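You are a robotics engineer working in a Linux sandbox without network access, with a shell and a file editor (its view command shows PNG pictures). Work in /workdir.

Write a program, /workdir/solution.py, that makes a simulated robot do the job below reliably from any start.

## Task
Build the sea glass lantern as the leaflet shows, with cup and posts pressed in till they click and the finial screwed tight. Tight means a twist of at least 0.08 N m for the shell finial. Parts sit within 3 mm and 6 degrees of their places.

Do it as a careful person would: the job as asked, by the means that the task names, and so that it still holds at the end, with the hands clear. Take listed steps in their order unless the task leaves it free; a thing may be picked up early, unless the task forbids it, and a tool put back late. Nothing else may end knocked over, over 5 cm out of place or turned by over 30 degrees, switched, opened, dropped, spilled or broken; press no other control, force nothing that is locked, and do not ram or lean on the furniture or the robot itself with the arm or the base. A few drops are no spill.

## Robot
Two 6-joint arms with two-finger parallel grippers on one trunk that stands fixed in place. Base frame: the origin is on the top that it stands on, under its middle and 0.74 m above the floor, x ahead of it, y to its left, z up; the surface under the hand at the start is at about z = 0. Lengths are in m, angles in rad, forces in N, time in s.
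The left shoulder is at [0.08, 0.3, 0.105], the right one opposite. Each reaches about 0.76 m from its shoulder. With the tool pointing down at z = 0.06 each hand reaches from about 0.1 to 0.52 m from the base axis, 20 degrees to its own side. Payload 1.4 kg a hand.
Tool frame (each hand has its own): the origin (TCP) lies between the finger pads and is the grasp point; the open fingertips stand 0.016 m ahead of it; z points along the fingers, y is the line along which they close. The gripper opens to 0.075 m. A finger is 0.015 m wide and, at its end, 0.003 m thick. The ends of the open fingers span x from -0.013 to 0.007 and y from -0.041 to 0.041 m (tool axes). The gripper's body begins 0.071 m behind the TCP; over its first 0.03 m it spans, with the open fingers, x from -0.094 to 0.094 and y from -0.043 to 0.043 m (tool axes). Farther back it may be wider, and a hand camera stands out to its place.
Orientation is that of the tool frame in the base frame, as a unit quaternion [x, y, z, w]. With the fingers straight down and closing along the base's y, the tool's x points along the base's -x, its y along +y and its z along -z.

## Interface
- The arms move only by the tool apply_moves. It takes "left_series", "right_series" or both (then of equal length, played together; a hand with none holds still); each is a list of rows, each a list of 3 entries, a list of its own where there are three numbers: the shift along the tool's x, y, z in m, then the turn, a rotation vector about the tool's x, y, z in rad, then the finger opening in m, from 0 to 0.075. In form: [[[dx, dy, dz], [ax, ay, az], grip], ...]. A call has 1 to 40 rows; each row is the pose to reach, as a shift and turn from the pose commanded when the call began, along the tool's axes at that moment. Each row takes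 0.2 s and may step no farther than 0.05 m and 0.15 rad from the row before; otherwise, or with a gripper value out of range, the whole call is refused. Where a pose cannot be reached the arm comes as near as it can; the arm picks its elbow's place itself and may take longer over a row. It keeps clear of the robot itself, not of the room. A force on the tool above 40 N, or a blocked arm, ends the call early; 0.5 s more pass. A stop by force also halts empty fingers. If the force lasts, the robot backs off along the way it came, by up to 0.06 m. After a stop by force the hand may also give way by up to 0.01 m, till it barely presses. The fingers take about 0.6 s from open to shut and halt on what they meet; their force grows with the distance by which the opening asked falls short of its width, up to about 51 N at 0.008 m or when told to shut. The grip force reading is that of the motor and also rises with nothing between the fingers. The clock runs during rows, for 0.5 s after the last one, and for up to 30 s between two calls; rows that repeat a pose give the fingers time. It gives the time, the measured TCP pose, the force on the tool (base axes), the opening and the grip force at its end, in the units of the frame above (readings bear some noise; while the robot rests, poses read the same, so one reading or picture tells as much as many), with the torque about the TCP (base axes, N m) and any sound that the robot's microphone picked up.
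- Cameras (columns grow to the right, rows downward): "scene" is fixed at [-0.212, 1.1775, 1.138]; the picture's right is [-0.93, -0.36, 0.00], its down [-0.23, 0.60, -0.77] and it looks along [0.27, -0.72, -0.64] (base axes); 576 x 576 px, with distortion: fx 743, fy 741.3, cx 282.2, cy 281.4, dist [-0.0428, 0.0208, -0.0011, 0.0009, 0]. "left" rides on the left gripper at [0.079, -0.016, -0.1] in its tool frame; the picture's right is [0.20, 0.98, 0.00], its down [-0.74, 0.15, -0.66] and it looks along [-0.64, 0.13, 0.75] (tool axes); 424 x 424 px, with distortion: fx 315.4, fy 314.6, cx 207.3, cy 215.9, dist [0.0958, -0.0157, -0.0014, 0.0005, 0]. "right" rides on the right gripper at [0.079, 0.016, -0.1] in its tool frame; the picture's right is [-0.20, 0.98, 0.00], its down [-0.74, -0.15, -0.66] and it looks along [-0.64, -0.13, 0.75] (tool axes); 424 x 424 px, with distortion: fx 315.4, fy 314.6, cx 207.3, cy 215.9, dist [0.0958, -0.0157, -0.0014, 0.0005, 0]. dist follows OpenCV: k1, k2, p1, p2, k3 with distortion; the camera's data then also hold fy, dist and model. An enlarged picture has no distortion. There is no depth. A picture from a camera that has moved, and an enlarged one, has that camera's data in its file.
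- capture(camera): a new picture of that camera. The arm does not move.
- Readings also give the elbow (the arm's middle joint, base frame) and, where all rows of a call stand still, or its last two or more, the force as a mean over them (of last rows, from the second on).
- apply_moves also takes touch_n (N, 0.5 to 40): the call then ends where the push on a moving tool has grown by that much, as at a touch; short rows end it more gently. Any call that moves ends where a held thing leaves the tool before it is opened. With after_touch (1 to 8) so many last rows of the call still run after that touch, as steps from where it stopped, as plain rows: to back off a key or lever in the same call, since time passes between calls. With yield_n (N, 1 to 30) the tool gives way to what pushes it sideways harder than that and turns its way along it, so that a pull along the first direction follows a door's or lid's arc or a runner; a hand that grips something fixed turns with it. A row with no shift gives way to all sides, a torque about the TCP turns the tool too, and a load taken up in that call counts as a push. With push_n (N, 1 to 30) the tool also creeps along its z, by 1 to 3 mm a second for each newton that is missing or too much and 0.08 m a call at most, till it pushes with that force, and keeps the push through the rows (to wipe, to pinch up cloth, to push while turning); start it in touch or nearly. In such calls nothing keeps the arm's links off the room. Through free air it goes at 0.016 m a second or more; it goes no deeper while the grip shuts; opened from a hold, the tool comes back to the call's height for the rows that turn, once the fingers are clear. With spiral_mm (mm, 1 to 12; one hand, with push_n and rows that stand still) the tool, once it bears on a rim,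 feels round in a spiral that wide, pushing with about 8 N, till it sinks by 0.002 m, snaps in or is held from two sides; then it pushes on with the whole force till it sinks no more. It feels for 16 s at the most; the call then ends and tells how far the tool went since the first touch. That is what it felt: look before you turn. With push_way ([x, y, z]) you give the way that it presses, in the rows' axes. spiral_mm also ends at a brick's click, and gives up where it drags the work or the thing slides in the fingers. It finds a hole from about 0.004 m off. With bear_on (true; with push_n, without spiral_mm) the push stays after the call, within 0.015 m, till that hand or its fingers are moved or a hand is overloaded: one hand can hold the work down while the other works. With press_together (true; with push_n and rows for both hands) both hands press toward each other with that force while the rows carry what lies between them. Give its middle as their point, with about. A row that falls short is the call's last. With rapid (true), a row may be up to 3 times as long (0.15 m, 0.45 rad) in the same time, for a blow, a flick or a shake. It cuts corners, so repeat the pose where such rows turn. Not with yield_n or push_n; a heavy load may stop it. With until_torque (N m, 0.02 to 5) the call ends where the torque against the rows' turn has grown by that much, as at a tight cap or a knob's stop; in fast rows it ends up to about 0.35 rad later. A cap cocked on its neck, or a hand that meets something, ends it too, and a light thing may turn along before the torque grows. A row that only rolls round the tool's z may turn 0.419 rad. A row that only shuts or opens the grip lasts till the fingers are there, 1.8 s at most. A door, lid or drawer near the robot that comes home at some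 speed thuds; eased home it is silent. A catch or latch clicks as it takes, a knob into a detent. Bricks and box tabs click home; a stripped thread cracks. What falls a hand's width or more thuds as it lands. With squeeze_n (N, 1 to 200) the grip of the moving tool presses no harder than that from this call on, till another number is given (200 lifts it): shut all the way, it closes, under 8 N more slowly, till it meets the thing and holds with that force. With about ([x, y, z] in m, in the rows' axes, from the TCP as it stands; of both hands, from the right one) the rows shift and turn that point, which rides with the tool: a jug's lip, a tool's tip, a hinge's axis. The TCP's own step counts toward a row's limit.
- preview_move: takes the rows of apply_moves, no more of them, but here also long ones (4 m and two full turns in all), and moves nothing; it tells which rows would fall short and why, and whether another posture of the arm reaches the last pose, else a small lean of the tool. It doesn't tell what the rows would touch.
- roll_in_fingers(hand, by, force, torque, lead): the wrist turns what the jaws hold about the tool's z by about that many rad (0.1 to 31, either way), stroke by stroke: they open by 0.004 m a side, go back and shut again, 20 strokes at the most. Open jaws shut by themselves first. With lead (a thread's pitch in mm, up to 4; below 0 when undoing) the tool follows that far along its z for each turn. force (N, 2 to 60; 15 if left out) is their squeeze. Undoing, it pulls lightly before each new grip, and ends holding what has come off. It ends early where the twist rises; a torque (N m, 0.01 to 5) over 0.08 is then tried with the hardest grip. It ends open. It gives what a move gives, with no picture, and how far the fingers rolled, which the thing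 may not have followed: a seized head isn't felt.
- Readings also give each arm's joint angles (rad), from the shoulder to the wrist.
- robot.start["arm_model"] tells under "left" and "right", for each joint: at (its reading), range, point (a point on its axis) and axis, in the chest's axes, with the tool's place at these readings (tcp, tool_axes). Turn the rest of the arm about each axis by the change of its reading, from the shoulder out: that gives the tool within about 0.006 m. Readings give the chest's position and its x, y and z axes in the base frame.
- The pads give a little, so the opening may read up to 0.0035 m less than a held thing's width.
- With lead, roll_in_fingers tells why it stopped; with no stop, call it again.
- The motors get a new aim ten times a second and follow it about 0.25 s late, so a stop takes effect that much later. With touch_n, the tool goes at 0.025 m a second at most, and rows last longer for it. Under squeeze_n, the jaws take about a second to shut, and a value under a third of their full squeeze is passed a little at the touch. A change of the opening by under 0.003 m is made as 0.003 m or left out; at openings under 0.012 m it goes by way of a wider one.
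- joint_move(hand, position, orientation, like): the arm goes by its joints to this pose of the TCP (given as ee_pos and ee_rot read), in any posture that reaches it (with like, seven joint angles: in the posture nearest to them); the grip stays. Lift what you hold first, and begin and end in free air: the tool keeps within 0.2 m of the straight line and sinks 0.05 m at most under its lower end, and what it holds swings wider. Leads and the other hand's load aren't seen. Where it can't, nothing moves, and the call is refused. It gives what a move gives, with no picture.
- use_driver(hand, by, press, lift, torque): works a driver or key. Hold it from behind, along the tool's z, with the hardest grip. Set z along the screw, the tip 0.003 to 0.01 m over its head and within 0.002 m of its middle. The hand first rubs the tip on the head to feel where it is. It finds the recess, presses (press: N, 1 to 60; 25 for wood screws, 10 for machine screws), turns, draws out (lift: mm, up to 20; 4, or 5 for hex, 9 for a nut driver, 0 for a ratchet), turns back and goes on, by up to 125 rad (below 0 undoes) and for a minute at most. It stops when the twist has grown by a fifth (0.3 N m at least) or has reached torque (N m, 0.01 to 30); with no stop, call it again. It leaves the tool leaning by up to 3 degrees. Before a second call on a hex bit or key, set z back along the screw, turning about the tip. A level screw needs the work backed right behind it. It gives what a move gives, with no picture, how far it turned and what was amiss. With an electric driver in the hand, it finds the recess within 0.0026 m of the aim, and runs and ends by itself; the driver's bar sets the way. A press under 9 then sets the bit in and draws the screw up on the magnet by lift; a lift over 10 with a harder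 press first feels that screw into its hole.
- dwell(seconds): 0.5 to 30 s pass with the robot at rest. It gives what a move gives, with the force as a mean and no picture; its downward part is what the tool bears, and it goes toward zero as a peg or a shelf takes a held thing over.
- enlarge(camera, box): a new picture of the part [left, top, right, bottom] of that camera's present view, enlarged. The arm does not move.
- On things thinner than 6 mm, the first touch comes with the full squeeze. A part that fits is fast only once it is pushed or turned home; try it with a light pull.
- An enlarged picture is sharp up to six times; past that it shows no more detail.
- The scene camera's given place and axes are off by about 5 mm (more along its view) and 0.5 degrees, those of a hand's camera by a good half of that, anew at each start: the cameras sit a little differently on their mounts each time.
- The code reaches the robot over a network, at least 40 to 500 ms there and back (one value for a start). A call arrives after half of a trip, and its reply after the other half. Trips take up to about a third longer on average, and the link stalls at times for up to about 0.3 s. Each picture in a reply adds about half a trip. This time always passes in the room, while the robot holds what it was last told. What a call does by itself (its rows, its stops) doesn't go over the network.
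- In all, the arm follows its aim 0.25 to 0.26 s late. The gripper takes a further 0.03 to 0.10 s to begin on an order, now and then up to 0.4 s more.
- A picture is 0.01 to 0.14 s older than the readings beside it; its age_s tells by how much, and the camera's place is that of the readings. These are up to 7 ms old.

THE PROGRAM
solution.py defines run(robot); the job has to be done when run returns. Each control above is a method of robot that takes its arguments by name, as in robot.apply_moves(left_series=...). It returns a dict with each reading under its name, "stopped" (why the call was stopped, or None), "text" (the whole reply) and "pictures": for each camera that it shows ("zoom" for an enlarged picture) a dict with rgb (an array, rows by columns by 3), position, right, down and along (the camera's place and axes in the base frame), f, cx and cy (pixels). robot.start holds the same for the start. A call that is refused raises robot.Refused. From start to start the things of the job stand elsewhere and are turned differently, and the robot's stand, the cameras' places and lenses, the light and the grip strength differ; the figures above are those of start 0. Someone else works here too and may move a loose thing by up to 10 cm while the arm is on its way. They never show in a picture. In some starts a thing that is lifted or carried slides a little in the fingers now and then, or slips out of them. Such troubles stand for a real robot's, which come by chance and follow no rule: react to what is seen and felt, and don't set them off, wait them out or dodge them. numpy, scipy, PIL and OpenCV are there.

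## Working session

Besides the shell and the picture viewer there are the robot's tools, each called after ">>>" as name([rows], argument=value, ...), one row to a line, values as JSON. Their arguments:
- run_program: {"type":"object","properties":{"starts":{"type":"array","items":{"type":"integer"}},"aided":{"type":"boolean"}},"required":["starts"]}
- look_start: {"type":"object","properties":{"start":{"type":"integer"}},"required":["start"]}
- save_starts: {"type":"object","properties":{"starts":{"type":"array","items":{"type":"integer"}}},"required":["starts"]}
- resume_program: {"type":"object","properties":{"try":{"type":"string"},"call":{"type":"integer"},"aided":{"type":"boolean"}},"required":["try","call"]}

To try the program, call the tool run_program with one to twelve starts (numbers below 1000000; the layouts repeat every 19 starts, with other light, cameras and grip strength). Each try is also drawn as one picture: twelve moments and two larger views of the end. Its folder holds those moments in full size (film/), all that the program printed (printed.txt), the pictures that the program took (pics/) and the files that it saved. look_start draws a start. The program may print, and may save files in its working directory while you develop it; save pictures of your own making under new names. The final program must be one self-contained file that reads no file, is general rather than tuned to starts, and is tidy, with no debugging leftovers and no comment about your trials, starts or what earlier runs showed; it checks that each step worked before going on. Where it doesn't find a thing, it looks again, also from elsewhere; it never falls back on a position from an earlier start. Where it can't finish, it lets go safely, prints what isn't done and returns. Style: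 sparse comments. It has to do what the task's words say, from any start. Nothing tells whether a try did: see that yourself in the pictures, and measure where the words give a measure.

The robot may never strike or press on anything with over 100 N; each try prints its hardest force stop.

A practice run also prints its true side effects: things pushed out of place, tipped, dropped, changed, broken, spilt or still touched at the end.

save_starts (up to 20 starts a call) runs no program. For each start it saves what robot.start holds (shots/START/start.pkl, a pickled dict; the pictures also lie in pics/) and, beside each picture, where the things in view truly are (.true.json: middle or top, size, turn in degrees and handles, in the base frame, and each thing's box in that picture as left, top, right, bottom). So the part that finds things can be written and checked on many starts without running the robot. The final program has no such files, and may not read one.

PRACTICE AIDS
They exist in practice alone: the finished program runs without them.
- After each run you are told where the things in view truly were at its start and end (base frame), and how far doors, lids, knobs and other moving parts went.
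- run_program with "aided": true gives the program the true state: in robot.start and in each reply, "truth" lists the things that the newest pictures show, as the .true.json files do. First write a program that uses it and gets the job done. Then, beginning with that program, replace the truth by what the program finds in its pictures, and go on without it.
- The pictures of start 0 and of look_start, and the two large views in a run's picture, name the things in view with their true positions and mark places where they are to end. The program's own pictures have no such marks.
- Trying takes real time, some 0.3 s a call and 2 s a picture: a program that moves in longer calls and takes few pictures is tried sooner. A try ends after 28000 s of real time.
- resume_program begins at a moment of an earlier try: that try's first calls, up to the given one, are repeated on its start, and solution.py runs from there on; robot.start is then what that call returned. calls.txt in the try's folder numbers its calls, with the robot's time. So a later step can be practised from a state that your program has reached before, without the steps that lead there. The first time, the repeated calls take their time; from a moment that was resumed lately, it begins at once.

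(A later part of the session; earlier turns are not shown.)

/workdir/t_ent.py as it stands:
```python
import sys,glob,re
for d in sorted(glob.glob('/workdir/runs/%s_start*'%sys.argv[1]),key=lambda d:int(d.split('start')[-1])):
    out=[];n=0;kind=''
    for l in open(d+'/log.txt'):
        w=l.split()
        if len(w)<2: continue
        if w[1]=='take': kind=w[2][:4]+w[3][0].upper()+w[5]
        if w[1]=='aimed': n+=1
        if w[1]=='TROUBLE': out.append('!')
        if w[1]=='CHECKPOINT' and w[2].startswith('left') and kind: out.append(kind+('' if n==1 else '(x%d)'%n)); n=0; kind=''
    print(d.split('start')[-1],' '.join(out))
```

>>> run_program(starts=[43,46,48,49,12,51,52,53,54,55,56,6])

```text
start 43: the program ran to its end; ended at 1016 s after 561 calls; force stops 0; side effects: none; picture: runs/024_start43/film.png
truly, at the start (base frame, m): lantern base middle [0.248, -0.122, 0.017], turned 23.0 degrees; sea glass pane middle [0.391, -0.284, 0.057], turned -9.0 degrees; sea glass pane middle [0.378, -0.362, 0.057], turned -9.0 degrees; sea glass pane middle [0.385, -0.323, 0.057], turned -9.0 degrees; sea glass pane middle [0.372, -0.402, 0.057], turned -9.0 degrees; votive candle middle [0.351, 0.052, 0.025], turned 4.0 degrees; top frame middle [0.185, 0.19, 0.006], turned -77.0 degrees; lantern roof middle [0.211, -0.364, 0.03], turned 100.0 degrees; corner post middle [0.34, 0.293, 0.07], turned -97.0 degrees; corner post middle [0.334, 0.244, 0.07], turned -97.0 degrees; corner post middle [0.329, 0.194, 0.07], turned -97.0 degrees; corner post middle [0.323, 0.144, 0.07], turned -97.0 degrees; candle cup middle [0.442, -0.099, 0.012], turned 3.0 degrees; pane block middle [0.381, -0.343, 0.013], turned -99.0 degrees; post block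 middle [0.332, 0.219, 0.014], turned -97.0 degrees; lantern leaflet middle [0.603, -0.112, 0.133], turned -88.0 degrees
truly, at the end (base frame, m): lantern base middle [0.242, -0.059, 0.017], turned 18.0 degrees; sea glass pane middle [0.258, -0.104, 0.075], turned 19.0 degrees; sea glass pane middle [0.227, -0.013, 0.075], turned 18.0 degrees; sea glass pane middle [0.197, -0.073, 0.075], turned 108.0 degrees; votive candle middle [0.242, -0.059, 0.062], turned -5.0 degrees; top frame middle [0.242, -0.059, 0.132], turned -72.0 degrees; lantern roof middle [0.242, -0.058, 0.16], turned -163.0 degrees; corner post middle [0.303, -0.089, 0.074], turned -161.0 degrees; corner post middle [0.212, -0.119, 0.074], turned -161.0 degrees; corner post middle [0.273, 0.002, 0.074], turned -162.0 degrees; corner post middle [0.182, -0.028, 0.074], turned -161.0 degrees; shell finial middle [0.242, -0.058, 0.202], turned -63.0 degrees; post block middle [0.331, 0.219, 0.014], turned -97.0 degrees; pane block middle [0.381, -0.343, 0.013], turned -99.0 degrees; lantern leaflet middle [0.603, -0.112, 0.133], turned -88.0 degrees

start 46: the program ran to its end; ended at 855 s after 536 calls; force stops 0; side effects: none; picture: runs/024_start46/film.png
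truly, at the start (base frame, m): lantern base middle [0.335, -0.05, 0.017], turned -3.0 degrees; sea glass pane middle [0.451, -0.305, 0.057], turned -9.0 degrees; sea glass pane middle [0.438, -0.384, 0.057], turned -9.0 degrees; sea glass pane middle [0.445, -0.344, 0.057], turned -9.0 degrees; sea glass pane middle [0.432, -0.423, 0.057], turned -9.0 degrees; votive candle middle [0.481, 0.247, 0.025], turned 5.0 degrees; top frame middle [0.22, 0.228, 0.006], turned 104.0 degrees; lantern roof middle [0.292, -0.278, 0.03], turned -94.0 degrees; corner post middle [0.401, 0.293, 0.07], turned -98.0 degrees; corner post middle [0.394, 0.244, 0.07], turned -98.0 degrees; corner post middle [0.387, 0.194, 0.07], turned -98.0 degrees; candle cup middle [0.473, -0.111, 0.012], turned -20.0 degrees; shell finial middle [0.113, -0.186, 0.014], turned -25.0 degrees; post block middle [0.391, 0.219, 0.014], turned -98.0 degrees; pane block middle [0.441, -0.364, 0.013], turned -99.0 degrees; thumb nut middle [0.545, 0.51, 0.008], turned 90.0 degrees
truly, at the end (base frame, m): lantern base middle [0.335, -0.05, 0.017], turned -3.0 degrees; sea glass pane middle [0.287, -0.047, 0.075], turned 87.0 degrees; sea glass pane middle [0.338, -0.002, 0.075], turned -3.0 degrees; top frame middle [0.336, -0.05, 0.132], turned -3.0 degrees; lantern roof middle [0.336, -0.051, 0.16], turned -92.0 degrees; corner post middle [0.385, -0.004, 0.074], turned -93.0 degrees; corner post middle [0.285, -0.096, 0.074], turned 177.0 degrees; corner post middle [0.289, 0.0, 0.074], turned 177.0 degrees; shell finial middle [0.113, -0.186, 0.014], turned -25.0 degrees; post block middle [0.39, 0.219, 0.014], turned -98.0 degrees; pane block middle [0.441, -0.364, 0.013], turned -99.0 degrees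; thumb nut middle [0.545, 0.51, 0.008], turned 90.0 degrees; wick bar middle [0.48, 0.58, 0.007], turned -90.0 degrees
Stopped, as the finial was not where it should be. Not done: finial, tightening the finial.

start 48: the program ran to its end; ended at 1157 s after 644 calls; force stops 0; side effects: none; picture: runs/024_start48/film.png
truly, at the start (base frame, m): lantern base middle [0.343, 0.023, 0.017], turned -111.0 degrees; sea glass pane middle [0.434, -0.21, 0.057], turned -7.0 degrees; sea glass pane middle [0.424, -0.289, 0.057], turned -7.0 degrees; sea glass pane middle [0.429, -0.249, 0.057], turned -7.0 degrees; sea glass pane middle [0.419, -0.329, 0.057], turned -7.0 degrees; votive candle middle [0.471, 0.128, 0.025], turned 10.0 degrees; top frame middle [0.239, 0.359, 0.006], turned -97.0 degrees; lantern roof middle [0.143, -0.078, 0.03], turned -60.0 degrees; corner post middle [0.392, 0.329, 0.07], turned -87.0 degrees; corner post middle [0.395, 0.279, 0.07], turned -87.0 degrees; corner post middle [0.398, 0.229, 0.07], turned -87.0 degrees; corner post middle [0.401, 0.179, 0.07], turned -87.0 degrees; candle cup middle [0.392, -0.116, 0.012], turned 112.0 degrees; shell finial middle [0.261, -0.224, 0.014], turned -81.0 degrees; pane block middle [0.426, -0.269, 0.013], turned -97.0 degrees; post block middle [0.396, 0.254, 0.014], turned -87.0 degrees
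truly, at the end (base frame, m): lantern base middle [0.336, 0.031, 0.017], turned -81.0 degrees; sea glass pane middle [0.342, -0.016, 0.075], turned 9.0 degrees; sea glass pane middle [0.288, 0.023, 0.075], turned 99.0 degrees; sea glass pane middle [0.328, 0.079, 0.075], turned 9.0 degrees; sea glass pane middle [0.383, 0.038, 0.075], turned 99.0 degrees; votive candle middle [0.335, 0.031, 0.062], turned -42.0 degrees; top frame middle [0.336, 0.031, 0.132], turned -172.0 degrees; lantern roof middle [0.336, 0.031, 0.16], turned -83.0 degrees; corner post middle [0.281, 0.071, 0.074], turned -171.0 degrees; corner post middle [0.295, -0.023, 0.074], turned -171.0 degrees; corner post middle [0.376, 0.086, 0.074], turned -81.0 degrees; corner post middle [0.39, -0.009, 0.074], turned -171.0 degrees; shell finial middle [0.336, 0.031, 0.202], turned -127.0 degrees; post block middle [0.396, 0.254, 0.014], turned -87.0 degrees; pane block middle [0.426, -0.269, 0.013], turned -97.0 degrees

start 49: the program ran to its end; ended at 969 s after 538 calls; force stops 0; side effects: none; picture: runs/024_start49/film.png
truly, at the start (base frame, m): lantern base middle [0.366, 0.029, 0.017], turned 91.0 degrees; sea glass pane middle [0.446, -0.186, 0.057], turned -15.0 degrees; sea glass pane middle [0.425, -0.263, 0.057], turned -15.0 degrees; sea glass pane middle [0.436, -0.224, 0.057], turned -15.0 degrees; sea glass pane middle [0.415, -0.302, 0.057], turned -15.0 degrees; votive candle middle [0.275, 0.2, 0.025], turned 70.0 degrees; top frame middle [0.216, 0.369, 0.006], turned -140.0 degrees; lantern roof middle [0.214, -0.364, 0.03], turned 103.0 degrees; corner post middle [0.419, 0.366, 0.07], turned -84.0 degrees; corner post middle [0.425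, 0.316, 0.07], turned -84.0 degrees; corner post middle [0.43, 0.267, 0.07], turned -84.0 degrees; corner post middle [0.435, 0.217, 0.07], turned -84.0 degrees; candle cup middle [0.274, -0.145, 0.012], turned -91.0 degrees; shell finial middle [0.131, -0.24, 0.014], turned 164.0 degrees; post block middle [0.427, 0.292, 0.014], turned -84.0 degrees; pane block middle [0.43, -0.244, 0.013], turned -105.0 degrees
truly, at the end (base frame, m): lantern base middle [0.366, 0.029, 0.017], turned 91.0 degrees; sea glass pane middle [0.366, 0.077, 0.075], turned 1.0 degrees; sea glass pane middle [0.319, 0.027, 0.075], turned 91.0 degrees; sea glass pane middle [0.367, -0.019, 0.075], turned 1.0 degrees; sea glass pane middle [0.415, 0.029, 0.075], turned 91.0 degrees; votive candle middle [0.366, 0.029, 0.062], turned 58.0 degrees; top frame middle [0.366, 0.029, 0.132], turned 90.0 degrees; lantern roof middle [0.366, 0.029, 0.16], turned -91.0 degrees; corner post middle [0.318, 0.076, 0.074], turned -89.0 degrees; corner post middle [0.319, -0.02, 0.074], turned -178.0 degrees; corner post middle [0.415, -0.018, 0.074], turned -89.0 degrees; shell finial middle [0.366, 0.029, 0.202], turned -68.0 degrees; post block middle [0.427, 0.292, 0.014], turned -84.0 degrees; pane block middle [0.43, -0.244, 0.013], turned -105.0 degrees

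start 12: the program ran to its end; ended at 1000 s after 570 calls; force stops 0; side effects: none; picture: runs/024_start12/film.png
truly, at the start (base frame, m): lantern base middle [0.381, -0.127, 0.017], turned 169.0 degrees; sea glass pane middle [0.448, -0.296, 0.057], turned -17.0 degrees; sea glass pane middle [0.425, -0.373, 0.057], turned -17.0 degrees; sea glass pane middle [0.436, -0.335, 0.057], turned -17.0 degrees; sea glass pane middle [0.414, -0.411, 0.057], turned -17.0 degrees; votive candle middle [0.546, 0.243, 0.025], turned -154.0 degrees; top frame middle [0.261, 0.264, 0.006], turned -137.0 degrees; lantern roof middle [0.192, -0.197, 0.03], turned 81.0 degrees; corner post middle [0.404, 0.284, 0.07], turned -92.0 degrees; corner post middle [0.403, 0.234, 0.07], turned -92.0 degrees; corner post middle [0.401, 0.184, 0.07], turned -92.0 degrees; corner post middle [0.399, 0.134, 0.07], turned -92.0 degrees; candle cup middle [0.203, -0.01, 0.012], turned -116.0 degrees; shell finial middle [0.296, -0.374, 0.014], turned 127.0 degrees; pane block middle [0.431, -0.354, 0.013], turned -107.0 degrees; post block middle [0.402, 0.209, 0.014], turned -92.0 degrees
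truly, at the end (base frame, m): lantern base middle [0.336, -0.039, 0.017], turned 179.0 degrees; sea glass pane middle [0.288, -0.038, 0.075], turned 90.0 degrees; top frame middle [0.336, -0.039, 0.132], turned 89.0 degrees; lantern roof middle [0.336, -0.039, 0.16], turned 88.0 degrees; corner post middle [0.384, 0.008, 0.074], turned -91.0 degrees; corner post middle [0.287, -0.087, 0.074], turned 179.0 degrees; corner post middle [0.288, 0.009, 0.074], turned 180.0 degrees; shell finial middle [0.336, -0.039, 0.202], turned -136.0 degrees; pane block middle [0.431, -0.354, 0.013], turned -107.0 degrees; post block middle [0.401, 0.209, 0.014], turned -92.0 degrees; lantern leaflet middle [0.619, -0.09, 0.133], turned -90.0 degrees; thumb nut middle [0.545, 0.51, 0.008], turned 90.0 degrees; wick bar middle [0.48, 0.58, 0.007], turned -90.0 degrees

start 51: the program ran to its end; ended at 1009 s after 563 calls; force stops 0; side effects: none; picture: runs/024_start51/film.png
truly, at the start (base frame, m): lantern base middle [0.371, 0.022, 0.017], turned -55.0 degrees; sea glass pane middle [0.319, -0.143, 0.057], turned 6.0 degrees; sea glass pane middle [0.327, -0.223, 0.057], turned 6.0 degrees; sea glass pane middle [0.323, -0.183, 0.057], turned 6.0 degrees; sea glass pane middle [0.331, -0.262, 0.057], turned 6.0 degrees; votive candle middle [0.115, 0.092, 0.025], turned 175.0 degrees; top frame middle [0.209, 0.384, 0.006], turned 63.0 degrees; lantern roof middle [0.111, -0.102, 0.03], turned -6.0 degrees; corner post middle [0.416, 0.372, 0.07], turned -75.0 degrees; corner post middle [0.429, 0.323, 0.07], turned -75.0 degrees; corner post middle [0.442, 0.275, 0.07], turned -75.0 degrees; corner post middle [0.455, 0.227, 0.07], turned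 -75.0 degrees; candle cup middle [0.222, 0.234, 0.012], turned -8.0 degrees; shell finial middle [0.57, -0.289, 0.014], turned 170.0 degrees; post block middle [0.436, 0.299, 0.014], turned -75.0 degrees; pane block middle [0.325, -0.203, 0.013], turned -84.0 degrees
truly, at the end (base frame, m): lantern base middle [0.296, 0.023, 0.017], turned -73.0 degrees; sea glass pane middle [0.25, 0.009, 0.075], turned 107.0 degrees; top frame middle [0.296, 0.023, 0.132], turned -74.0 degrees; lantern roof middle [0.296, 0.023, 0.16], turned 15.0 degrees; corner post middle [0.264, -0.037, 0.074], turned -163.0 degrees; corner post middle [0.236, 0.055, 0.074], turned -162.0 degrees; shell finial middle [0.296, 0.023, 0.202], turned -67.0 degrees; pane block middle [0.325, -0.203, 0.013], turned -84.0 degrees; post block middle [0.436, 0.299, 0.014], turned -75.0 degrees

start 52: the program ran to its end; ended at 1037 s after 675 calls; force stops 0; side effects: none; picture: runs/024_start52/film.png
truly, at the start (base frame, m): lantern base middle [0.347, -0.046, 0.017], turned 172.0 degrees; sea glass pane middle [0.414, -0.268, 0.057], turned 4.0 degrees; sea glass pane middle [0.42, -0.348, 0.057], turned 4.0 degrees; sea glass pane middle [0.417, -0.308, 0.057], turned 4.0 degrees; sea glass pane middle [0.423, -0.388, 0.057], turned 4.0 degrees; votive candle middle [0.158, -0.087, 0.025], turned 90.0 degrees; top frame middle [0.258, 0.209, 0.006], turned 37.0 degrees; lantern roof middle [0.268, -0.262, 0.03], turned 148.0 degrees; corner post middle [0.452, 0.269, 0.07], turned -101.0 degrees; corner post middle [0.443, 0.22, 0.07], turned -101.0 degrees; corner post middle [0.433, 0.171, 0.07], turned -101.0 degrees; corner post middle [0.424, 0.122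, 0.07], turned -101.0 degrees; candle cup middle [0.203, 0.355, 0.012], turned -117.0 degrees; shell finial middle [0.549, -0.371, 0.014], turned -45.0 degrees; pane block middle [0.418, -0.328, 0.013], turned -86.0 degrees; post block middle [0.438, 0.195, 0.014], turned -101.0 degrees
truly, at the end (base frame, m): lantern base middle [0.347, -0.046, 0.017], turned 172.0 degrees; sea glass pane middle [0.3, -0.039, 0.075], turned 82.0 degrees; top frame middle [0.347, -0.046, 0.132], turned 82.0 degrees; lantern roof middle [0.347, -0.045, 0.16], turned -98.0 degrees; corner post middle [0.293, -0.087, 0.074], turned 172.0 degrees; corner post middle [0.306, 0.008, 0.074], turned -98.0 degrees; shell finial middle [0.571, -0.452, 0.012], turned 7.0 degrees; pane block middle [0.418, -0.328, 0.013], turned -86.0 degrees; post block middle [0.438, 0.195, 0.014], turned -101.0 degrees; thumb nut middle [0.545, 0.51, 0.008], turned 90.0 degrees; wick bar middle [0.48, 0.58, 0.007], turned -90.0 degrees
Stopped, as not found: finial. Not done: finial, tightening the finial.

start 53: the program ran to its end; ended at 1046 s after 556 calls; force stops 0; side effects: none; picture: runs/024_start53/film.png
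truly, at the start (base frame, m): lantern base middle [0.323, -0.076, 0.017], turned 84.0 degrees; sea glass pane middle [0.449, -0.291, 0.057], turned -4.0 degrees; sea glass pane middle [0.444, -0.371, 0.057], turned -4.0 degrees; sea glass pane middle [0.447, -0.331, 0.057], turned -4.0 degrees; sea glass pane middle [0.442, -0.411, 0.057], turned -4.0 degrees; votive candle middle [0.32, 0.169, 0.025], turned -72.0 degrees; top frame middle [0.204, 0.224, 0.006], turned 99.0 degrees; lantern roof middle [0.203, -0.238, 0.03], turned 163.0 degrees; corner post middle [0.411, 0.28, 0.07], turned -91.0 degrees; corner post middle [0.41, 0.23, 0.07], turned -91.0 degrees; corner post middle [0.409, 0.18, 0.07], turned -91.0 degrees; corner post middle [0.409, 0.13, 0.07], turned -91.0 degrees; candle cup middle [0.529, 0.202, 0.012], turned 173.0 degrees; shell finial middle [0.264, -0.465, 0.014], turned 50.0 degrees; pane block middle [0.445, -0.351, 0.013], turned -94.0 degrees; post block middle [0.41, 0.205, 0.014], turned -91.0 degrees
truly, at the end (base frame, m): lantern base middle [0.323, -0.076, 0.017], turned 84.0 degrees; sea glass pane middle [0.319, -0.123, 0.075], turned -6.0 degrees; sea glass pane middle [0.275, -0.071, 0.075], turned 85.0 degrees; sea glass pane middle [0.327, -0.028, 0.075], turned -6.0 degrees; sea glass pane middle [0.371, -0.081, 0.075], turned 84.0 degrees; votive candle middle [0.323, -0.076, 0.062], turned -46.0 degrees; top frame middle [0.323, -0.075, 0.132], turned -6.0 degrees; lantern roof middle [0.323, -0.075, 0.16], turned -97.0 degrees; corner post middle [0.28, -0.023, 0.074], turned 174.0 degrees; corner post middle [0.27, -0.119, 0.074], turned 175.0 degrees; corner post middle [0.375, -0.033, 0.074], turned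 -96.0 degrees; corner post middle [0.366, -0.128, 0.074], turned 174.0 degrees; shell finial middle [0.323, -0.075, 0.202], turned -127.0 degrees; post block middle [0.41, 0.205, 0.014], turned -91.0 degrees; pane block middle [0.445, -0.351, 0.013], turned -94.0 degrees; thumb nut middle [0.545, 0.51, 0.008], turned 90.0 degrees

start 54: the program ran to its end; ended at 961 s after 513 calls; force stops 0; side effects: none; picture: runs/024_start54/film.png
truly, at the start (base frame, m): lantern base middle [0.257, 0.028, 0.017], turned -75.0 degrees; sea glass pane middle [0.417, -0.204, 0.057], turned 5.0 degrees; sea glass pane middle [0.425, -0.284, 0.057], turned 5.0 degrees; sea glass pane middle [0.421, -0.244, 0.057], turned 5.0 degrees; sea glass pane middle [0.428, -0.324, 0.057], turned 5.0 degrees; votive candle middle [0.055, 0.102, 0.025], turned -48.0 degrees; top frame middle [0.213, 0.377, 0.006], turned -3.0 degrees; lantern roof middle [0.237, -0.212, 0.03], turned 68.0 degrees; corner post middle [0.429, 0.369, 0.07], turned -74.0 degrees; corner post middle [0.443, 0.321, 0.07], turned -74.0 degrees; corner post middle [0.456, 0.272, 0.07], turned -74.0 degrees; corner post middle [0.47, 0.224, 0.07], turned -74.0 degrees; candle cup middle [0.417, 0.076, 0.012], turned -69.0 degrees; shell finial middle [0.174, -0.363, 0.014], turned -157.0 degrees; pane block middle [0.423, -0.264, 0.013], turned -85.0 degrees; post block middle [0.449, 0.297, 0.014], turned -74.0 degrees
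truly, at the end (base frame, m): lantern base middle [0.257, 0.028, 0.017], turned -75.0 degrees; sea glass pane middle [0.245, 0.075, 0.075], turned 15.0 degrees; sea glass pane middle [0.304, 0.04, 0.075], turned 104.0 degrees; sea glass pane middle [0.269, -0.019, 0.075], turned 15.0 degrees; sea glass pane middle [0.211, 0.016, 0.075], turned 105.0 degrees; top frame middle [0.257, 0.028, 0.132], turned -166.0 degrees; lantern roof middle [0.257, 0.028, 0.16], turned 13.0 degrees; corner post middle [0.223, -0.031, 0.074], turned -165.0 degrees; corner post middle [0.198, 0.062, 0.074], turned -165.0 degrees; corner post middle [0.291, 0.086, 0.074], turned -165.0 degrees; corner post middle [0.316, -0.006, 0.074], turned -165.0 degrees; shell finial middle [0.257, 0.028, 0.202], turned -57.0 degrees; pane block middle [0.423, -0.264, 0.013], turned -85.0 degrees; post block middle [0.449, 0.297, 0.014], turned -74.0 degrees

start 55: the program ran to its end; ended at 1225 s after 729 calls; force stops 0; side effects: none; picture: runs/024_start55/film.png
truly, at the start (base frame, m): lantern base middle [0.336, -0.113, 0.017], turned 9.0 degrees; sea glass pane middle [0.426, -0.268, 0.057], turned 8.0 degrees; sea glass pane middle [0.437, -0.348, 0.057], turned 8.0 degrees; sea glass pane middle [0.431, -0.308, 0.057], turned 8.0 degrees; sea glass pane middle [0.443, -0.387, 0.057], turned 8.0 degrees; votive candle middle [0.241, 0.043, 0.025], turned 156.0 degrees; top frame middle [0.258, 0.275, 0.006], turned 54.0 degrees; lantern roof middle [0.298, -0.363, 0.03], turned 178.0 degrees; corner post middle [0.404, 0.181, 0.07], turned -92.0 degrees; corner post middle [0.402, 0.131, 0.07], turned -92.0 degrees; corner post middle [0.4, 0.081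, 0.07], turned -92.0 degrees; candle cup middle [0.155, -0.119, 0.012], turned -84.0 degrees; shell finial middle [0.158, -0.385, 0.014], turned -86.0 degrees; post block middle [0.401, 0.106, 0.014], turned -92.0 degrees; thumb nut middle [0.545, 0.51, 0.008], turned 90.0 degrees; pane block middle [0.434, -0.328, 0.013], turned -82.0 degrees
truly, at the end (base frame, m): lantern base middle [0.321, -0.099, 0.017], turned -8.0 degrees; sea glass pane middle [0.327, -0.051, 0.075], turned -7.0 degrees; sea glass pane middle [0.274, -0.093, 0.075], turned 82.0 degrees; top frame middle [0.321, -0.099, 0.132], turned 82.0 degrees; lantern roof middle [0.321, -0.099, 0.16], turned 81.0 degrees; corner post middle [0.28, -0.045, 0.074], turned 173.0 degrees; corner post middle [0.267, -0.14, 0.074], turned 171.0 degrees; corner post middle [0.375, -0.058, 0.074], turned -98.0 degrees; corner post middle [0.362, -0.153, 0.074], turned -8.0 degrees; shell finial middle [0.321, -0.099, 0.202], turned -95.0 degrees; pane block middle [0.434, -0.328, 0.013], turned -82.0 degrees; post block middle [0.4, 0.106, 0.014], turned -92.0 degrees; thumb nut middle [0.545, 0.51, 0.008], turned 90.0 degrees; wick bar middle [0.48, 0.58, 0.007], turned -90.0 degrees

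start 56: the program ran to its end; ended at 680 s after 442 calls; force stops 0; side effects: none; picture: runs/024_start56/film.png
truly, at the start (base frame, m): lantern base middle [0.367, 0.038, 0.017], turned -98.0 degrees; sea glass pane middle [0.42, -0.155, 0.057], turned 7.0 degrees; sea glass pane middle [0.43, -0.235, 0.057], turned 7.0 degrees; sea glass pane middle [0.425, -0.195, 0.057], turned 7.0 degrees; sea glass pane middle [0.435, -0.274, 0.057], turned 7.0 degrees; votive candle middle [0.188, 0.031, 0.025], turned -30.0 degrees; top frame middle [0.237, 0.377, 0.006], turned -75.0 degrees; lantern roof middle [0.162, -0.098, 0.03], turned 40.0 degrees; corner post middle [0.417, 0.334, 0.07], turned -101.0 degrees; corner post middle [0.408, 0.285, 0.07], turned -101.0 degrees; corner post middle [0.399, 0.236, 0.07], turned -101.0 degrees; corner post middle [0.389, 0.187, 0.07], turned -101.0 degrees; candle cup middle [0.227, 0.157, 0.012], turned 137.0 degrees; shell finial middle [0.145, -0.301, 0.014], turned -157.0 degrees; pane block middle [0.428, -0.215, 0.013], turned -83.0 degrees; post block middle [0.403, 0.26, 0.014], turned -101.0 degrees
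truly, at the end (base frame, m): lantern base middle [0.321, 0.043, 0.017], turned -82.0 degrees; sea glass pane middle [0.327, -0.005, 0.075], turned 8.0 degrees; sea glass pane middle [0.369, 0.049, 0.075], turned 98.0 degrees; sea glass pane middle [0.316, 0.09, 0.075], turned 8.0 degrees; sea glass pane middle [0.274, 0.036, 0.075], turned 98.0 degrees; top frame middle [0.321, 0.043, 0.132], turned 98.0 degrees; lantern roof middle [0.32, 0.044, 0.16], turned 8.0 degrees; corner post middle [0.375, 0.001, 0.074], turned -173.0 degrees; corner post middle [0.28, -0.011, 0.074], turned -172.0 degrees; corner post middle [0.267, 0.084, 0.074], turned -172.0 degrees; shell finial middle [0.145, -0.301, 0.014], turned -157.0 degrees; post block middle [0.403, 0.26, 0.014], turned -101.0 degrees; pane block middle [0.428, -0.215, 0.013], turned -83.0 degrees; lantern leaflet middle [0.608, 0.082, 0.133], turned -90.0 degrees
Stopped, as no arm can take the finial to its place. Not done: finial, tightening the finial.

start 6: the program ran to its end; ended at 1227 s after 667 calls; force stops 0; side effects: none; picture: runs/024_start6/film.png
truly, at the start (base frame, m): lantern base middle [0.297, 0.06, 0.017], turned 152.0 degrees; sea glass pane middle [0.447, -0.183, 0.057], turned -22.0 degrees; sea glass pane middle [0.417, -0.259, 0.057], turned -22.0 degrees; sea glass pane middle [0.432, -0.221, 0.057], turned -22.0 degrees; sea glass pane middle [0.402, -0.295, 0.057], turned -22.0 degrees; votive candle middle [0.19, 0.216, 0.025], turned 116.0 degrees; top frame middle [0.21, 0.405, 0.006], turned 66.0 degrees; lantern roof middle [0.209, -0.153, 0.03], turned -172.0 degrees; corner post middle [0.415, 0.38, 0.07], turned -117.0 degrees;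 corner post middle [0.393, 0.335, 0.07], turned -117.0 degrees; corner post middle [0.37, 0.291, 0.07], turned -117.0 degrees; corner post middle [0.348, 0.246, 0.07], turned -117.0 degrees; candle cup middle [0.467, -0.041, 0.012], turned 111.0 degrees; shell finial middle [0.565, -0.286, 0.014], turned -55.0 degrees; pane block middle [0.425, -0.239, 0.013], turned -112.0 degrees; post block middle [0.381, 0.313, 0.014], turned -117.0 degrees
truly, at the end (base frame, m): lantern base middle [0.29, 0.046, 0.017], turned 110.0 degrees; sea glass pane middle [0.273, 0.091, 0.075], turned 20.0 degrees; sea glass pane middle [0.245, 0.029, 0.075], turned 110.0 degrees; top frame middle [0.29, 0.046, 0.132], turned -71.0 degrees; lantern roof middle [0.29, 0.046, 0.16], turned -162.0 degrees; corner post middle [0.319, 0.108, 0.074], turned -160.0 degrees; corner post middle [0.262, -0.015, 0.074], turned -160.0 degrees; corner post middle [0.228, 0.075, 0.074], turned -159.0 degrees; shell finial middle [0.29, 0.046, 0.202], turned -42.0 degrees; post block middle [0.381, 0.313, 0.014], turned -117.0 degrees; pane block middle [0.424, -0.239, 0.013], turned -112.0 degrees
```

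```bash
cd /workdir; cat > t_tr.sh <<'E'
#!/bin/sh
python3 /workdir/t_ent.py $1
for d in /workdir/runs/$1_start*; do grep -E "TROUBLE|RECOVER|CUT|thud|crack" $d/log.txt | grep -v "torque grew" | cut -c1-130 | head -${2:-12} | sed "s/^/${d##*start}: /"; done
E
chmod +x t_tr.sh; ./t_tr.sh 024
```

```text
6 ! ! ! cupR10 ! candL10 postL15 postL15 postL15 postL20 paneR26 paneR36 paneR31 paneR46 framL20 roofL30(x2) finiR25
12 cupR0 candL15 postL15 postL20 postL20(x2) postL55 paneR31 paneR36 paneR31 paneR41(x2) framL25 roofL35 finiR15
43 cupR0 candL10 postL10 postL10 postL20 postL20 paneR26 paneR31 paneR41 paneR46 framL20 roofR30 finiR29(x2)
46 cupR10 candL15 postL15 postL20(x2) postL20 postL55(x4) paneR31 paneR41 paneR31 ! framL25(x2) roofR35 ! ! ! ! ! ! !
48 cupR10 candL10 postL10 postL15 postL15 postL25(x5) paneR31 ! paneL37(x2) paneR36 paneR51(x2) ! framL15 roofR35 finiR15
49 ! cupL5 candL10 postL15 postL20 postL20(x2) postL25 paneR36 paneR51 paneR36 paneR46 framL25 roofR35 finiR30
51 cupL5 candL10 postL15 postL15 postL15 postL20 paneR26 paneR36 paneR31 paneR46 framL20 roofL30 finiR21(x2)
52 cupL10 candR10 postL15 postL20(x2) postL20 postL55(x2) paneR31 paneR46 paneR31 paneR36 framL25 roofR35(x2) ! !
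53 cupL10 candL15 postL15 postL20 postL25(x2) postL55 paneR31 paneR41 paneR31 paneR41 framL25 roofR35 finiR15
54 cupL5 candR10 postL15 postL15 postL15 postL20 paneR31 paneR41 paneR31 paneR41 framL20 roofR35 finiR25
55 cupR0 candR5 postL20 postL25 postL25 postR30 paneR31 paneR41 paneR36 ! ! ! framL30(x4) ! ! ! roofR30 ! ! finiR25
56 cupL0 candL5 postL10 postL15 postL15(x2) postL20 paneR31 paneR46 paneR31 paneR46 ! framL20 roofR35 ! ! ! ! ! ! !
46:  696 TROUBLE the pane was not where it should be
46:  696 RECOVER pane base [ 0.38 -0.05  0.03]
46:  797    call 327 right CUT out of reach right hand out of reach, approached as far as the arm can: row 3 (row 3: the arm would mee
46:  799 TROUBLE the finial was not where it should be
46:  799 RECOVER finial None [ 0.13 -0.2   0.01]
46:  816    call 334 left CUT out of reach left hand out of reach, approached as far as the arm can: row 2 (row 2: the arm would meet 
46:  818 TROUBLE the finial was not where it should be
46:  818 RECOVER finial None [ 0.13 -0.2   0.01]
46:  835    call 340 right CUT out of reach right hand out of reach, approached as far as the arm can: row 3 (row 3: the arm would mee
46:  837 TROUBLE the finial was not where it should be
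46:  837 RECOVER finial None [ 0.13 -0.2   0.01]
46:  854    call 346 right CUT out of reach right hand out of reach, approached as far as the arm can: row 36 (row 36: the arm would m
48:  605 TROUBLE the pane was not where it should be
48:  605 RECOVER pane base [0.32 0.08 0.02]
48:  833 TROUBLE the frame was not where it should be
48:  833 RECOVER frame None [ 0.24  0.36 -0.  ]
49:  110 TROUBLE the cup was not where it should be
49:  110 RECOVER cup None [ 0.27 -0.14  0.  ]
52:  803 TROUBLE the finial was not where it should be
52:  803 RECOVER finial None [ 0.56 -0.39  0.01]
52: 1079 TROUBLE not found: finial
55:  687 TROUBLE the pane was not where it should be
55:  687 RECOVER pane base [ 0.37 -0.1   0.03]
55:  753 TROUBLE the pane was not where it should be
55:  753 RECOVER pane base [ 0.37 -0.1   0.02]
55:  820 TROUBLE the pane was not where it should be
55:  820 RECOVER pane base [ 0.37 -0.1   0.03]
55:  870    call 331 right CUT out of reach right hand out of reach, approached as far as the arm can: row 6 (row 6: the arm would mee
55:  870 TROUBLE the right arm was stopped on its way
55:  873 TROUBLE the roof was not where it should be
55:  873 RECOVER roof None [ 0.3  -0.36 -0.  ]
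55:  884    call 336 right CUT out of reach right hand out of reach, approached as far as the arm can: row 3 (row 3: the arm would mee
55:  886 TROUBLE the roof was not where it should be
56:  695    call 261 left CUT out of reach left hand out of reach, approached as far as the arm can: row 3 (row 3: the arm would meet 
56:  697 TROUBLE the frame was not where it should be
56:  697 RECOVER frame None [ 0.24  0.38 -0.  ]
56:  783 TROUBLE no arm can take the finial to its place
56:  785 TROUBLE no arm can take the finial to its place
56:  788 TROUBLE no arm can take the finial to its place
56:  790 TROUBLE no arm can take the finial to its place
56:  792 TROUBLE no arm can take the finial to its place
56:  794 TROUBLE no arm can take the finial to its place
56:  796 TROUBLE no arm can take the finial to its place
6:    0    call 1 left CUT out of reach left hand out of reach, approached as far as the arm can: row 2 (row 2: joint 4 at its end (1
6:  219 TROUBLE the base was not where it should be
6:  219 RECOVER base None [ 0.3   0.06 -0.  ]
6:  243    call 39 right CUT stopped in row 25 (right hand): the held thing left the tool; the commanded pose is now the measured one
6:  243 TROUBLE the base was not where it should be
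6:  243 RECOVER base right [0.28 0.05 0.  ]
6:  291    call 61 right CUT stopped in row 7 (right hand): the held thing left the tool; the commanded pose is now the measured one 
6:  291 TROUBLE the cup was not where it should be
6:  291 RECOVER cup right [ 0.47 -0.04  0.03]
6:  351    call 89 left CUT out of reach left hand out of reach, approached as far as the arm can: row 5 (row 5: the arm would meet t
6:  353 TROUBLE the candle was not where it should be
6:  353 RECOVER candle None [0.19 0.22 0.  ]
```

```bash
cd /workdir; grep -h "CUT out of reach" runs/024_*/log.txt | sed 's/.*call/call/; s/CUT out of reach//; s/hand out of reach, approached as far as the arm can//' | cut -c1-230; echo; awk '$1>=785 && $1<=803' runs/024_start52/log.txt | cut -c1-150;  grep finial runs/024_start52/log.txt | awk '$1>803' | grep candidate | awk '$6>0.53 && $7<-0.4' | cut -c1-120 | head -20
```

```text
call 327 right  right : row 3 (row 3: the arm would meet the robot's body; short by 0.015 m and 0.017 rad)
call 334 left  left : row 2 (row 2: the arm would meet the robot's body; short by 0.003 m and 0.0 rad)
call 340 right  right : row 3 (row 3: the arm would meet the robot's body; short by 0.013 m and 0.0 rad)
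call 346 right  right : row 36 (row 36: the arm would meet the robot's body; short by 0.006 m and 0.052 rad)
call 350 left  left : row 3 (row 3: the arm would meet the robot's body; short by 0.013 m and 0.0 rad)
call 356 right  right : row 1 (row 1: the arm would meet the robot's body; short by 0.004 m and 0.017 rad)
call 363 right  right : row 3 (row 3: the arm would meet the robot's body; short by 0.012 m and 0.0 rad)
call 331 right  right : row 6 (row 6: the arm would meet the robot's body; short by 0.003 m and 0.0 rad)
call 336 right  right : row 3 (row 3: the arm would meet the robot's body; short by 0.007 m and 0.0 rad)
call 360 right  right : row 5 (row 5: the arm would meet the robot's body; short by 0.006 m and 0.0 rad)
call 369 right  right : row 5 (row 5: the arm would meet the robot's body; short by 0.004 m and 0.0 rad)
call 261 left  left : row 3 (row 3: the arm would meet the robot's body; short by 0.009 m and 0.0 rad)
call 1 left  left : row 2 (row 2: joint 4 at its end (1 is at the shoulder); short by 0.01 m and 0.0 rad)
call 89 left  left : row 5 (row 5: the arm would meet the robot's body; short by 0.003 m and 0.0 rad)

 786    down to 0.0 [-0.31  1.17  0.45  3.93  1.04  0.96] [3.7, 1.3, 3.6]
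 788    seated [-0.18  0.88  0.24  2.6   0.56  0.32] [2.5, 0.4, 2.5]
 793    see 134 right base 0.98 n404 s2 OK
 794    see 134 right roof 0.98 n299 s0 OK
 795    see 135 scene base 0.99 n769 s15 OK
 795    see 135 scene roof 0.99 n314 s0 OK
 795    verify [-0.12  1.02  0.67 11.96 -4.26 -0.31]
 795 CHECKPOINT left1 call 447
 795 relay finial [ 0.55 -0.39  0.01] [0. 1. 0.]
 795 take finial right tilt 18 [-0.25  0.83  1.08  0.95  0.13 -0.59]
 799    see 136 right finial 0.84 n154 s1 OK
 801    see 137 right finial 0.18 n191 s2 NO
 801    again finial 0.13 n194 s2 False
 803 TROUBLE the finial was not where it should be
 803 CHECKPOINT trouble453 call 453
 803 RECOVER finial None [ 0.56 -0.39  0.01]
 812    candidate 142 right finial 0.571 -0.452 0.61 n 165 s 0 colour 0.84 shown 1.00 False
 843    candidate 163 right finial 0.568 -0.453 0.55 n 160 s 1 colour 0.83 shown 1.00 False
 874    candidate 179 left finial 0.568 -0.454 0.53 n 133 s 0 colour 0.75 shown 1.00 False
 895    candidate 191 right finial 0.558 -0.405 0.00 n 0 s 1 colour 0.00 shown 0.78 False
 909    candidate 196 right finial 0.562 -0.465 0.61 n 114 s 4 colour 0.60 shown 1.00 False
 956    candidate 217 right finial 0.569 -0.453 0.58 n 158 s 0 colour 0.86 shown 1.00 False
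 992    candidate 236 right finial 0.568 -0.452 0.56 n 190 s 1 colour 0.78 shown 1.00 False
1035    candidate 257 right finial 0.569 -0.453 0.68 n 180 s 0 colour 0.90 shown 1.00 False
```

```bash
cd /workdir && awk '$1>=672 && $1<=712' runs/024_start46/log.txt | cut -c1-150; echo; awk '$1>=590 && $1<=625' runs/024_start48/log.txt | cut -c1-150; echo;  awk '$1>=660 && $1<=760' runs/024_start55/log.txt | grep -v "down to\|sight\|base 0" | cut -c1-150
```

```text
 673    down to 88.0 [-1.56  0.1  86.18  1.43  5.18  1.62] [5.2, 0.6, 1.5]
 676    down to 64.6 [-1.87 -1.16 60.58 -8.32 16.75 -4.08] [4.2, 2.3, 1.0]
 680    down to 43.1 [-1.97 -1.33 39.43 -6.81 18.41 -3.86] [2.5, 2.2, 1.2]
 684    down to 21.5 [-2.44 -0.66 18.09 -3.68 14.5  -1.13] [3.6, 1.1, 1.1]
 688    down to 0.0 [-2.66 -0.26  1.26  0.78 11.08  0.97] [2.3, 0.4, 3.4]
 690    seated [-2.21 -0.31  0.95  2.01  6.14  2.35] [0.4, 1.4, 4.1]
 695    see 113 right base 0.95 n486 s21 OK
 695    see 113 right pane 0.67 n48 s1 NO
 696    see 114 scene base 0.29 n370 s28 NO
 696    again base 0.95 n331 s22 True
 696    see 114 scene pane 0.48 n29 s1 NO
 696    verify [-1.43  0.9   0.83 13.39 43.53 11.32]
 696 TROUBLE the pane was not where it should be
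 696 CHECKPOINT trouble400 call 400
 696 RECOVER pane base [ 0.38 -0.05  0.03]
 699    see 115 right base 0.95 n783 s14 OK
 704    see 116 left base 0.96 n960 s27 OK
 704    inspect pane [(True, True), (True, None)]
 704 take frame left tilt 25 [-0.76 -0.32  2.52  0.71  0.35  0.95]
 708    see 117 left frame 0.98 n449 s3 OK
 710    see 118 left frame 0.96 n457 s1 OK
 712    miss [ 0.53  0.46 -0.11 -7.02  8.65  2.03] gap 21.1 57.8

 591    down to 44.1 [-0.4  -0.34 39.45 -9.24  7.44 -2.81] [3.5, 5.3, 1.0]
 595    down to 22.0 [  0.95  -1.14  18.65 -11.14   7.33  -5.7 ] [0.9, 4.3, 1.1]
 598    down to 0.0 [ 0.88 -0.19  0.83 -5.14  1.02 -0.34] [1.0, 4.6, 3.2]
 600    seated [ 0.19  0.52  0.93  7.43 -5.57  0.02] [2.2, 3.9, 2.6]
 604    see 105 right base 0.95 n1015 s15 OK
 604    see 105 right pane 0.95 n19 s0 NO
 605    see 106 scene base 0.97 n612 s36 OK
 605    see 106 scene pane 1.00 n28 s1 OK
 605    verify [ -3.09  -1.5   -1.54   2.98 -54.55  20.5 ]
 605 TROUBLE the pane was not where it should be
 605 CHECKPOINT trouble344 call 344
 605 RECOVER pane base [0.32 0.08 0.02]
 608    see 107 left base 0.91 n789 s5 OK
 612    see 108 right base 0.95 n604 s11 OK
 612    inspect pane [(True, True), (True, True)]
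 612 take pane left tilt 37 [-0.83  0.05  1.92  0.8   0.51  0.95]
 619    see 109 left base 0.91 n822 s21 OK
 621    see 110 left base 0.91 n788 s7 OK
 624    miss [-0.87  0.19 -1.31 -1.5  -0.28  1.7 ] gap 2.2 60.1

 682    seated [-0.79  0.38  0.64  0.26  1.41  3.18] [2.5, -1.0, 4.5]
 687    see 163 scene pane 0.94 n62 s2 OK
 687    verify [  1.81   3.54  -0.39 -12.96  -9.54  -3.29]
 687 TROUBLE the pane was not where it should be
 687 CHECKPOINT trouble423 call 423
 687 RECOVER pane base [ 0.37 -0.1   0.03]
 692    inspect pane [(True, True), (True, True)]
 692 take pane right tilt 40 [0.4  0.18 1.79 0.77 0.6  0.92]
 700    miss [0.34 0.57 1.13 1.27 0.58 3.4 ] gap 2.2 56.0
 706    hover [0.39 0.23 1.22 1.3  0.6  0.93] tilt 41
 709    see 168 right pane 0.94 n128 s2 OK
 710    see 169 scene pane 0.85 n131 s7 OK
 715    see 170 right pane 0.99 n124 s4 OK
 716    see 171 scene pane 0.82 n130 s2 OK
 721    aimed [  0.56   0.33 112.56   3.28  -3.58   2.01]
 748    seated [-0.34  0.27  0.4   2.93 -1.92  2.07] [0.2, -0.4, 4.4]
 752    see 172 right pane 0.96 n23 s5 OK
 753    see 173 scene pane 0.60 n48 s1 NO
 753    verify [ -0.01   1.39  -4.57 -32.25  22.32 -23.2 ]
 753 TROUBLE the pane was not where it should be
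 753 CHECKPOINT trouble459 call 459
 753 RECOVER pane base [ 0.37 -0.1   0.02]
 759    inspect pane [(True, True), (True, None)]
 759 take pane right tilt 39 [0.41 0.2  1.78 0.78 0.57 0.91]
```

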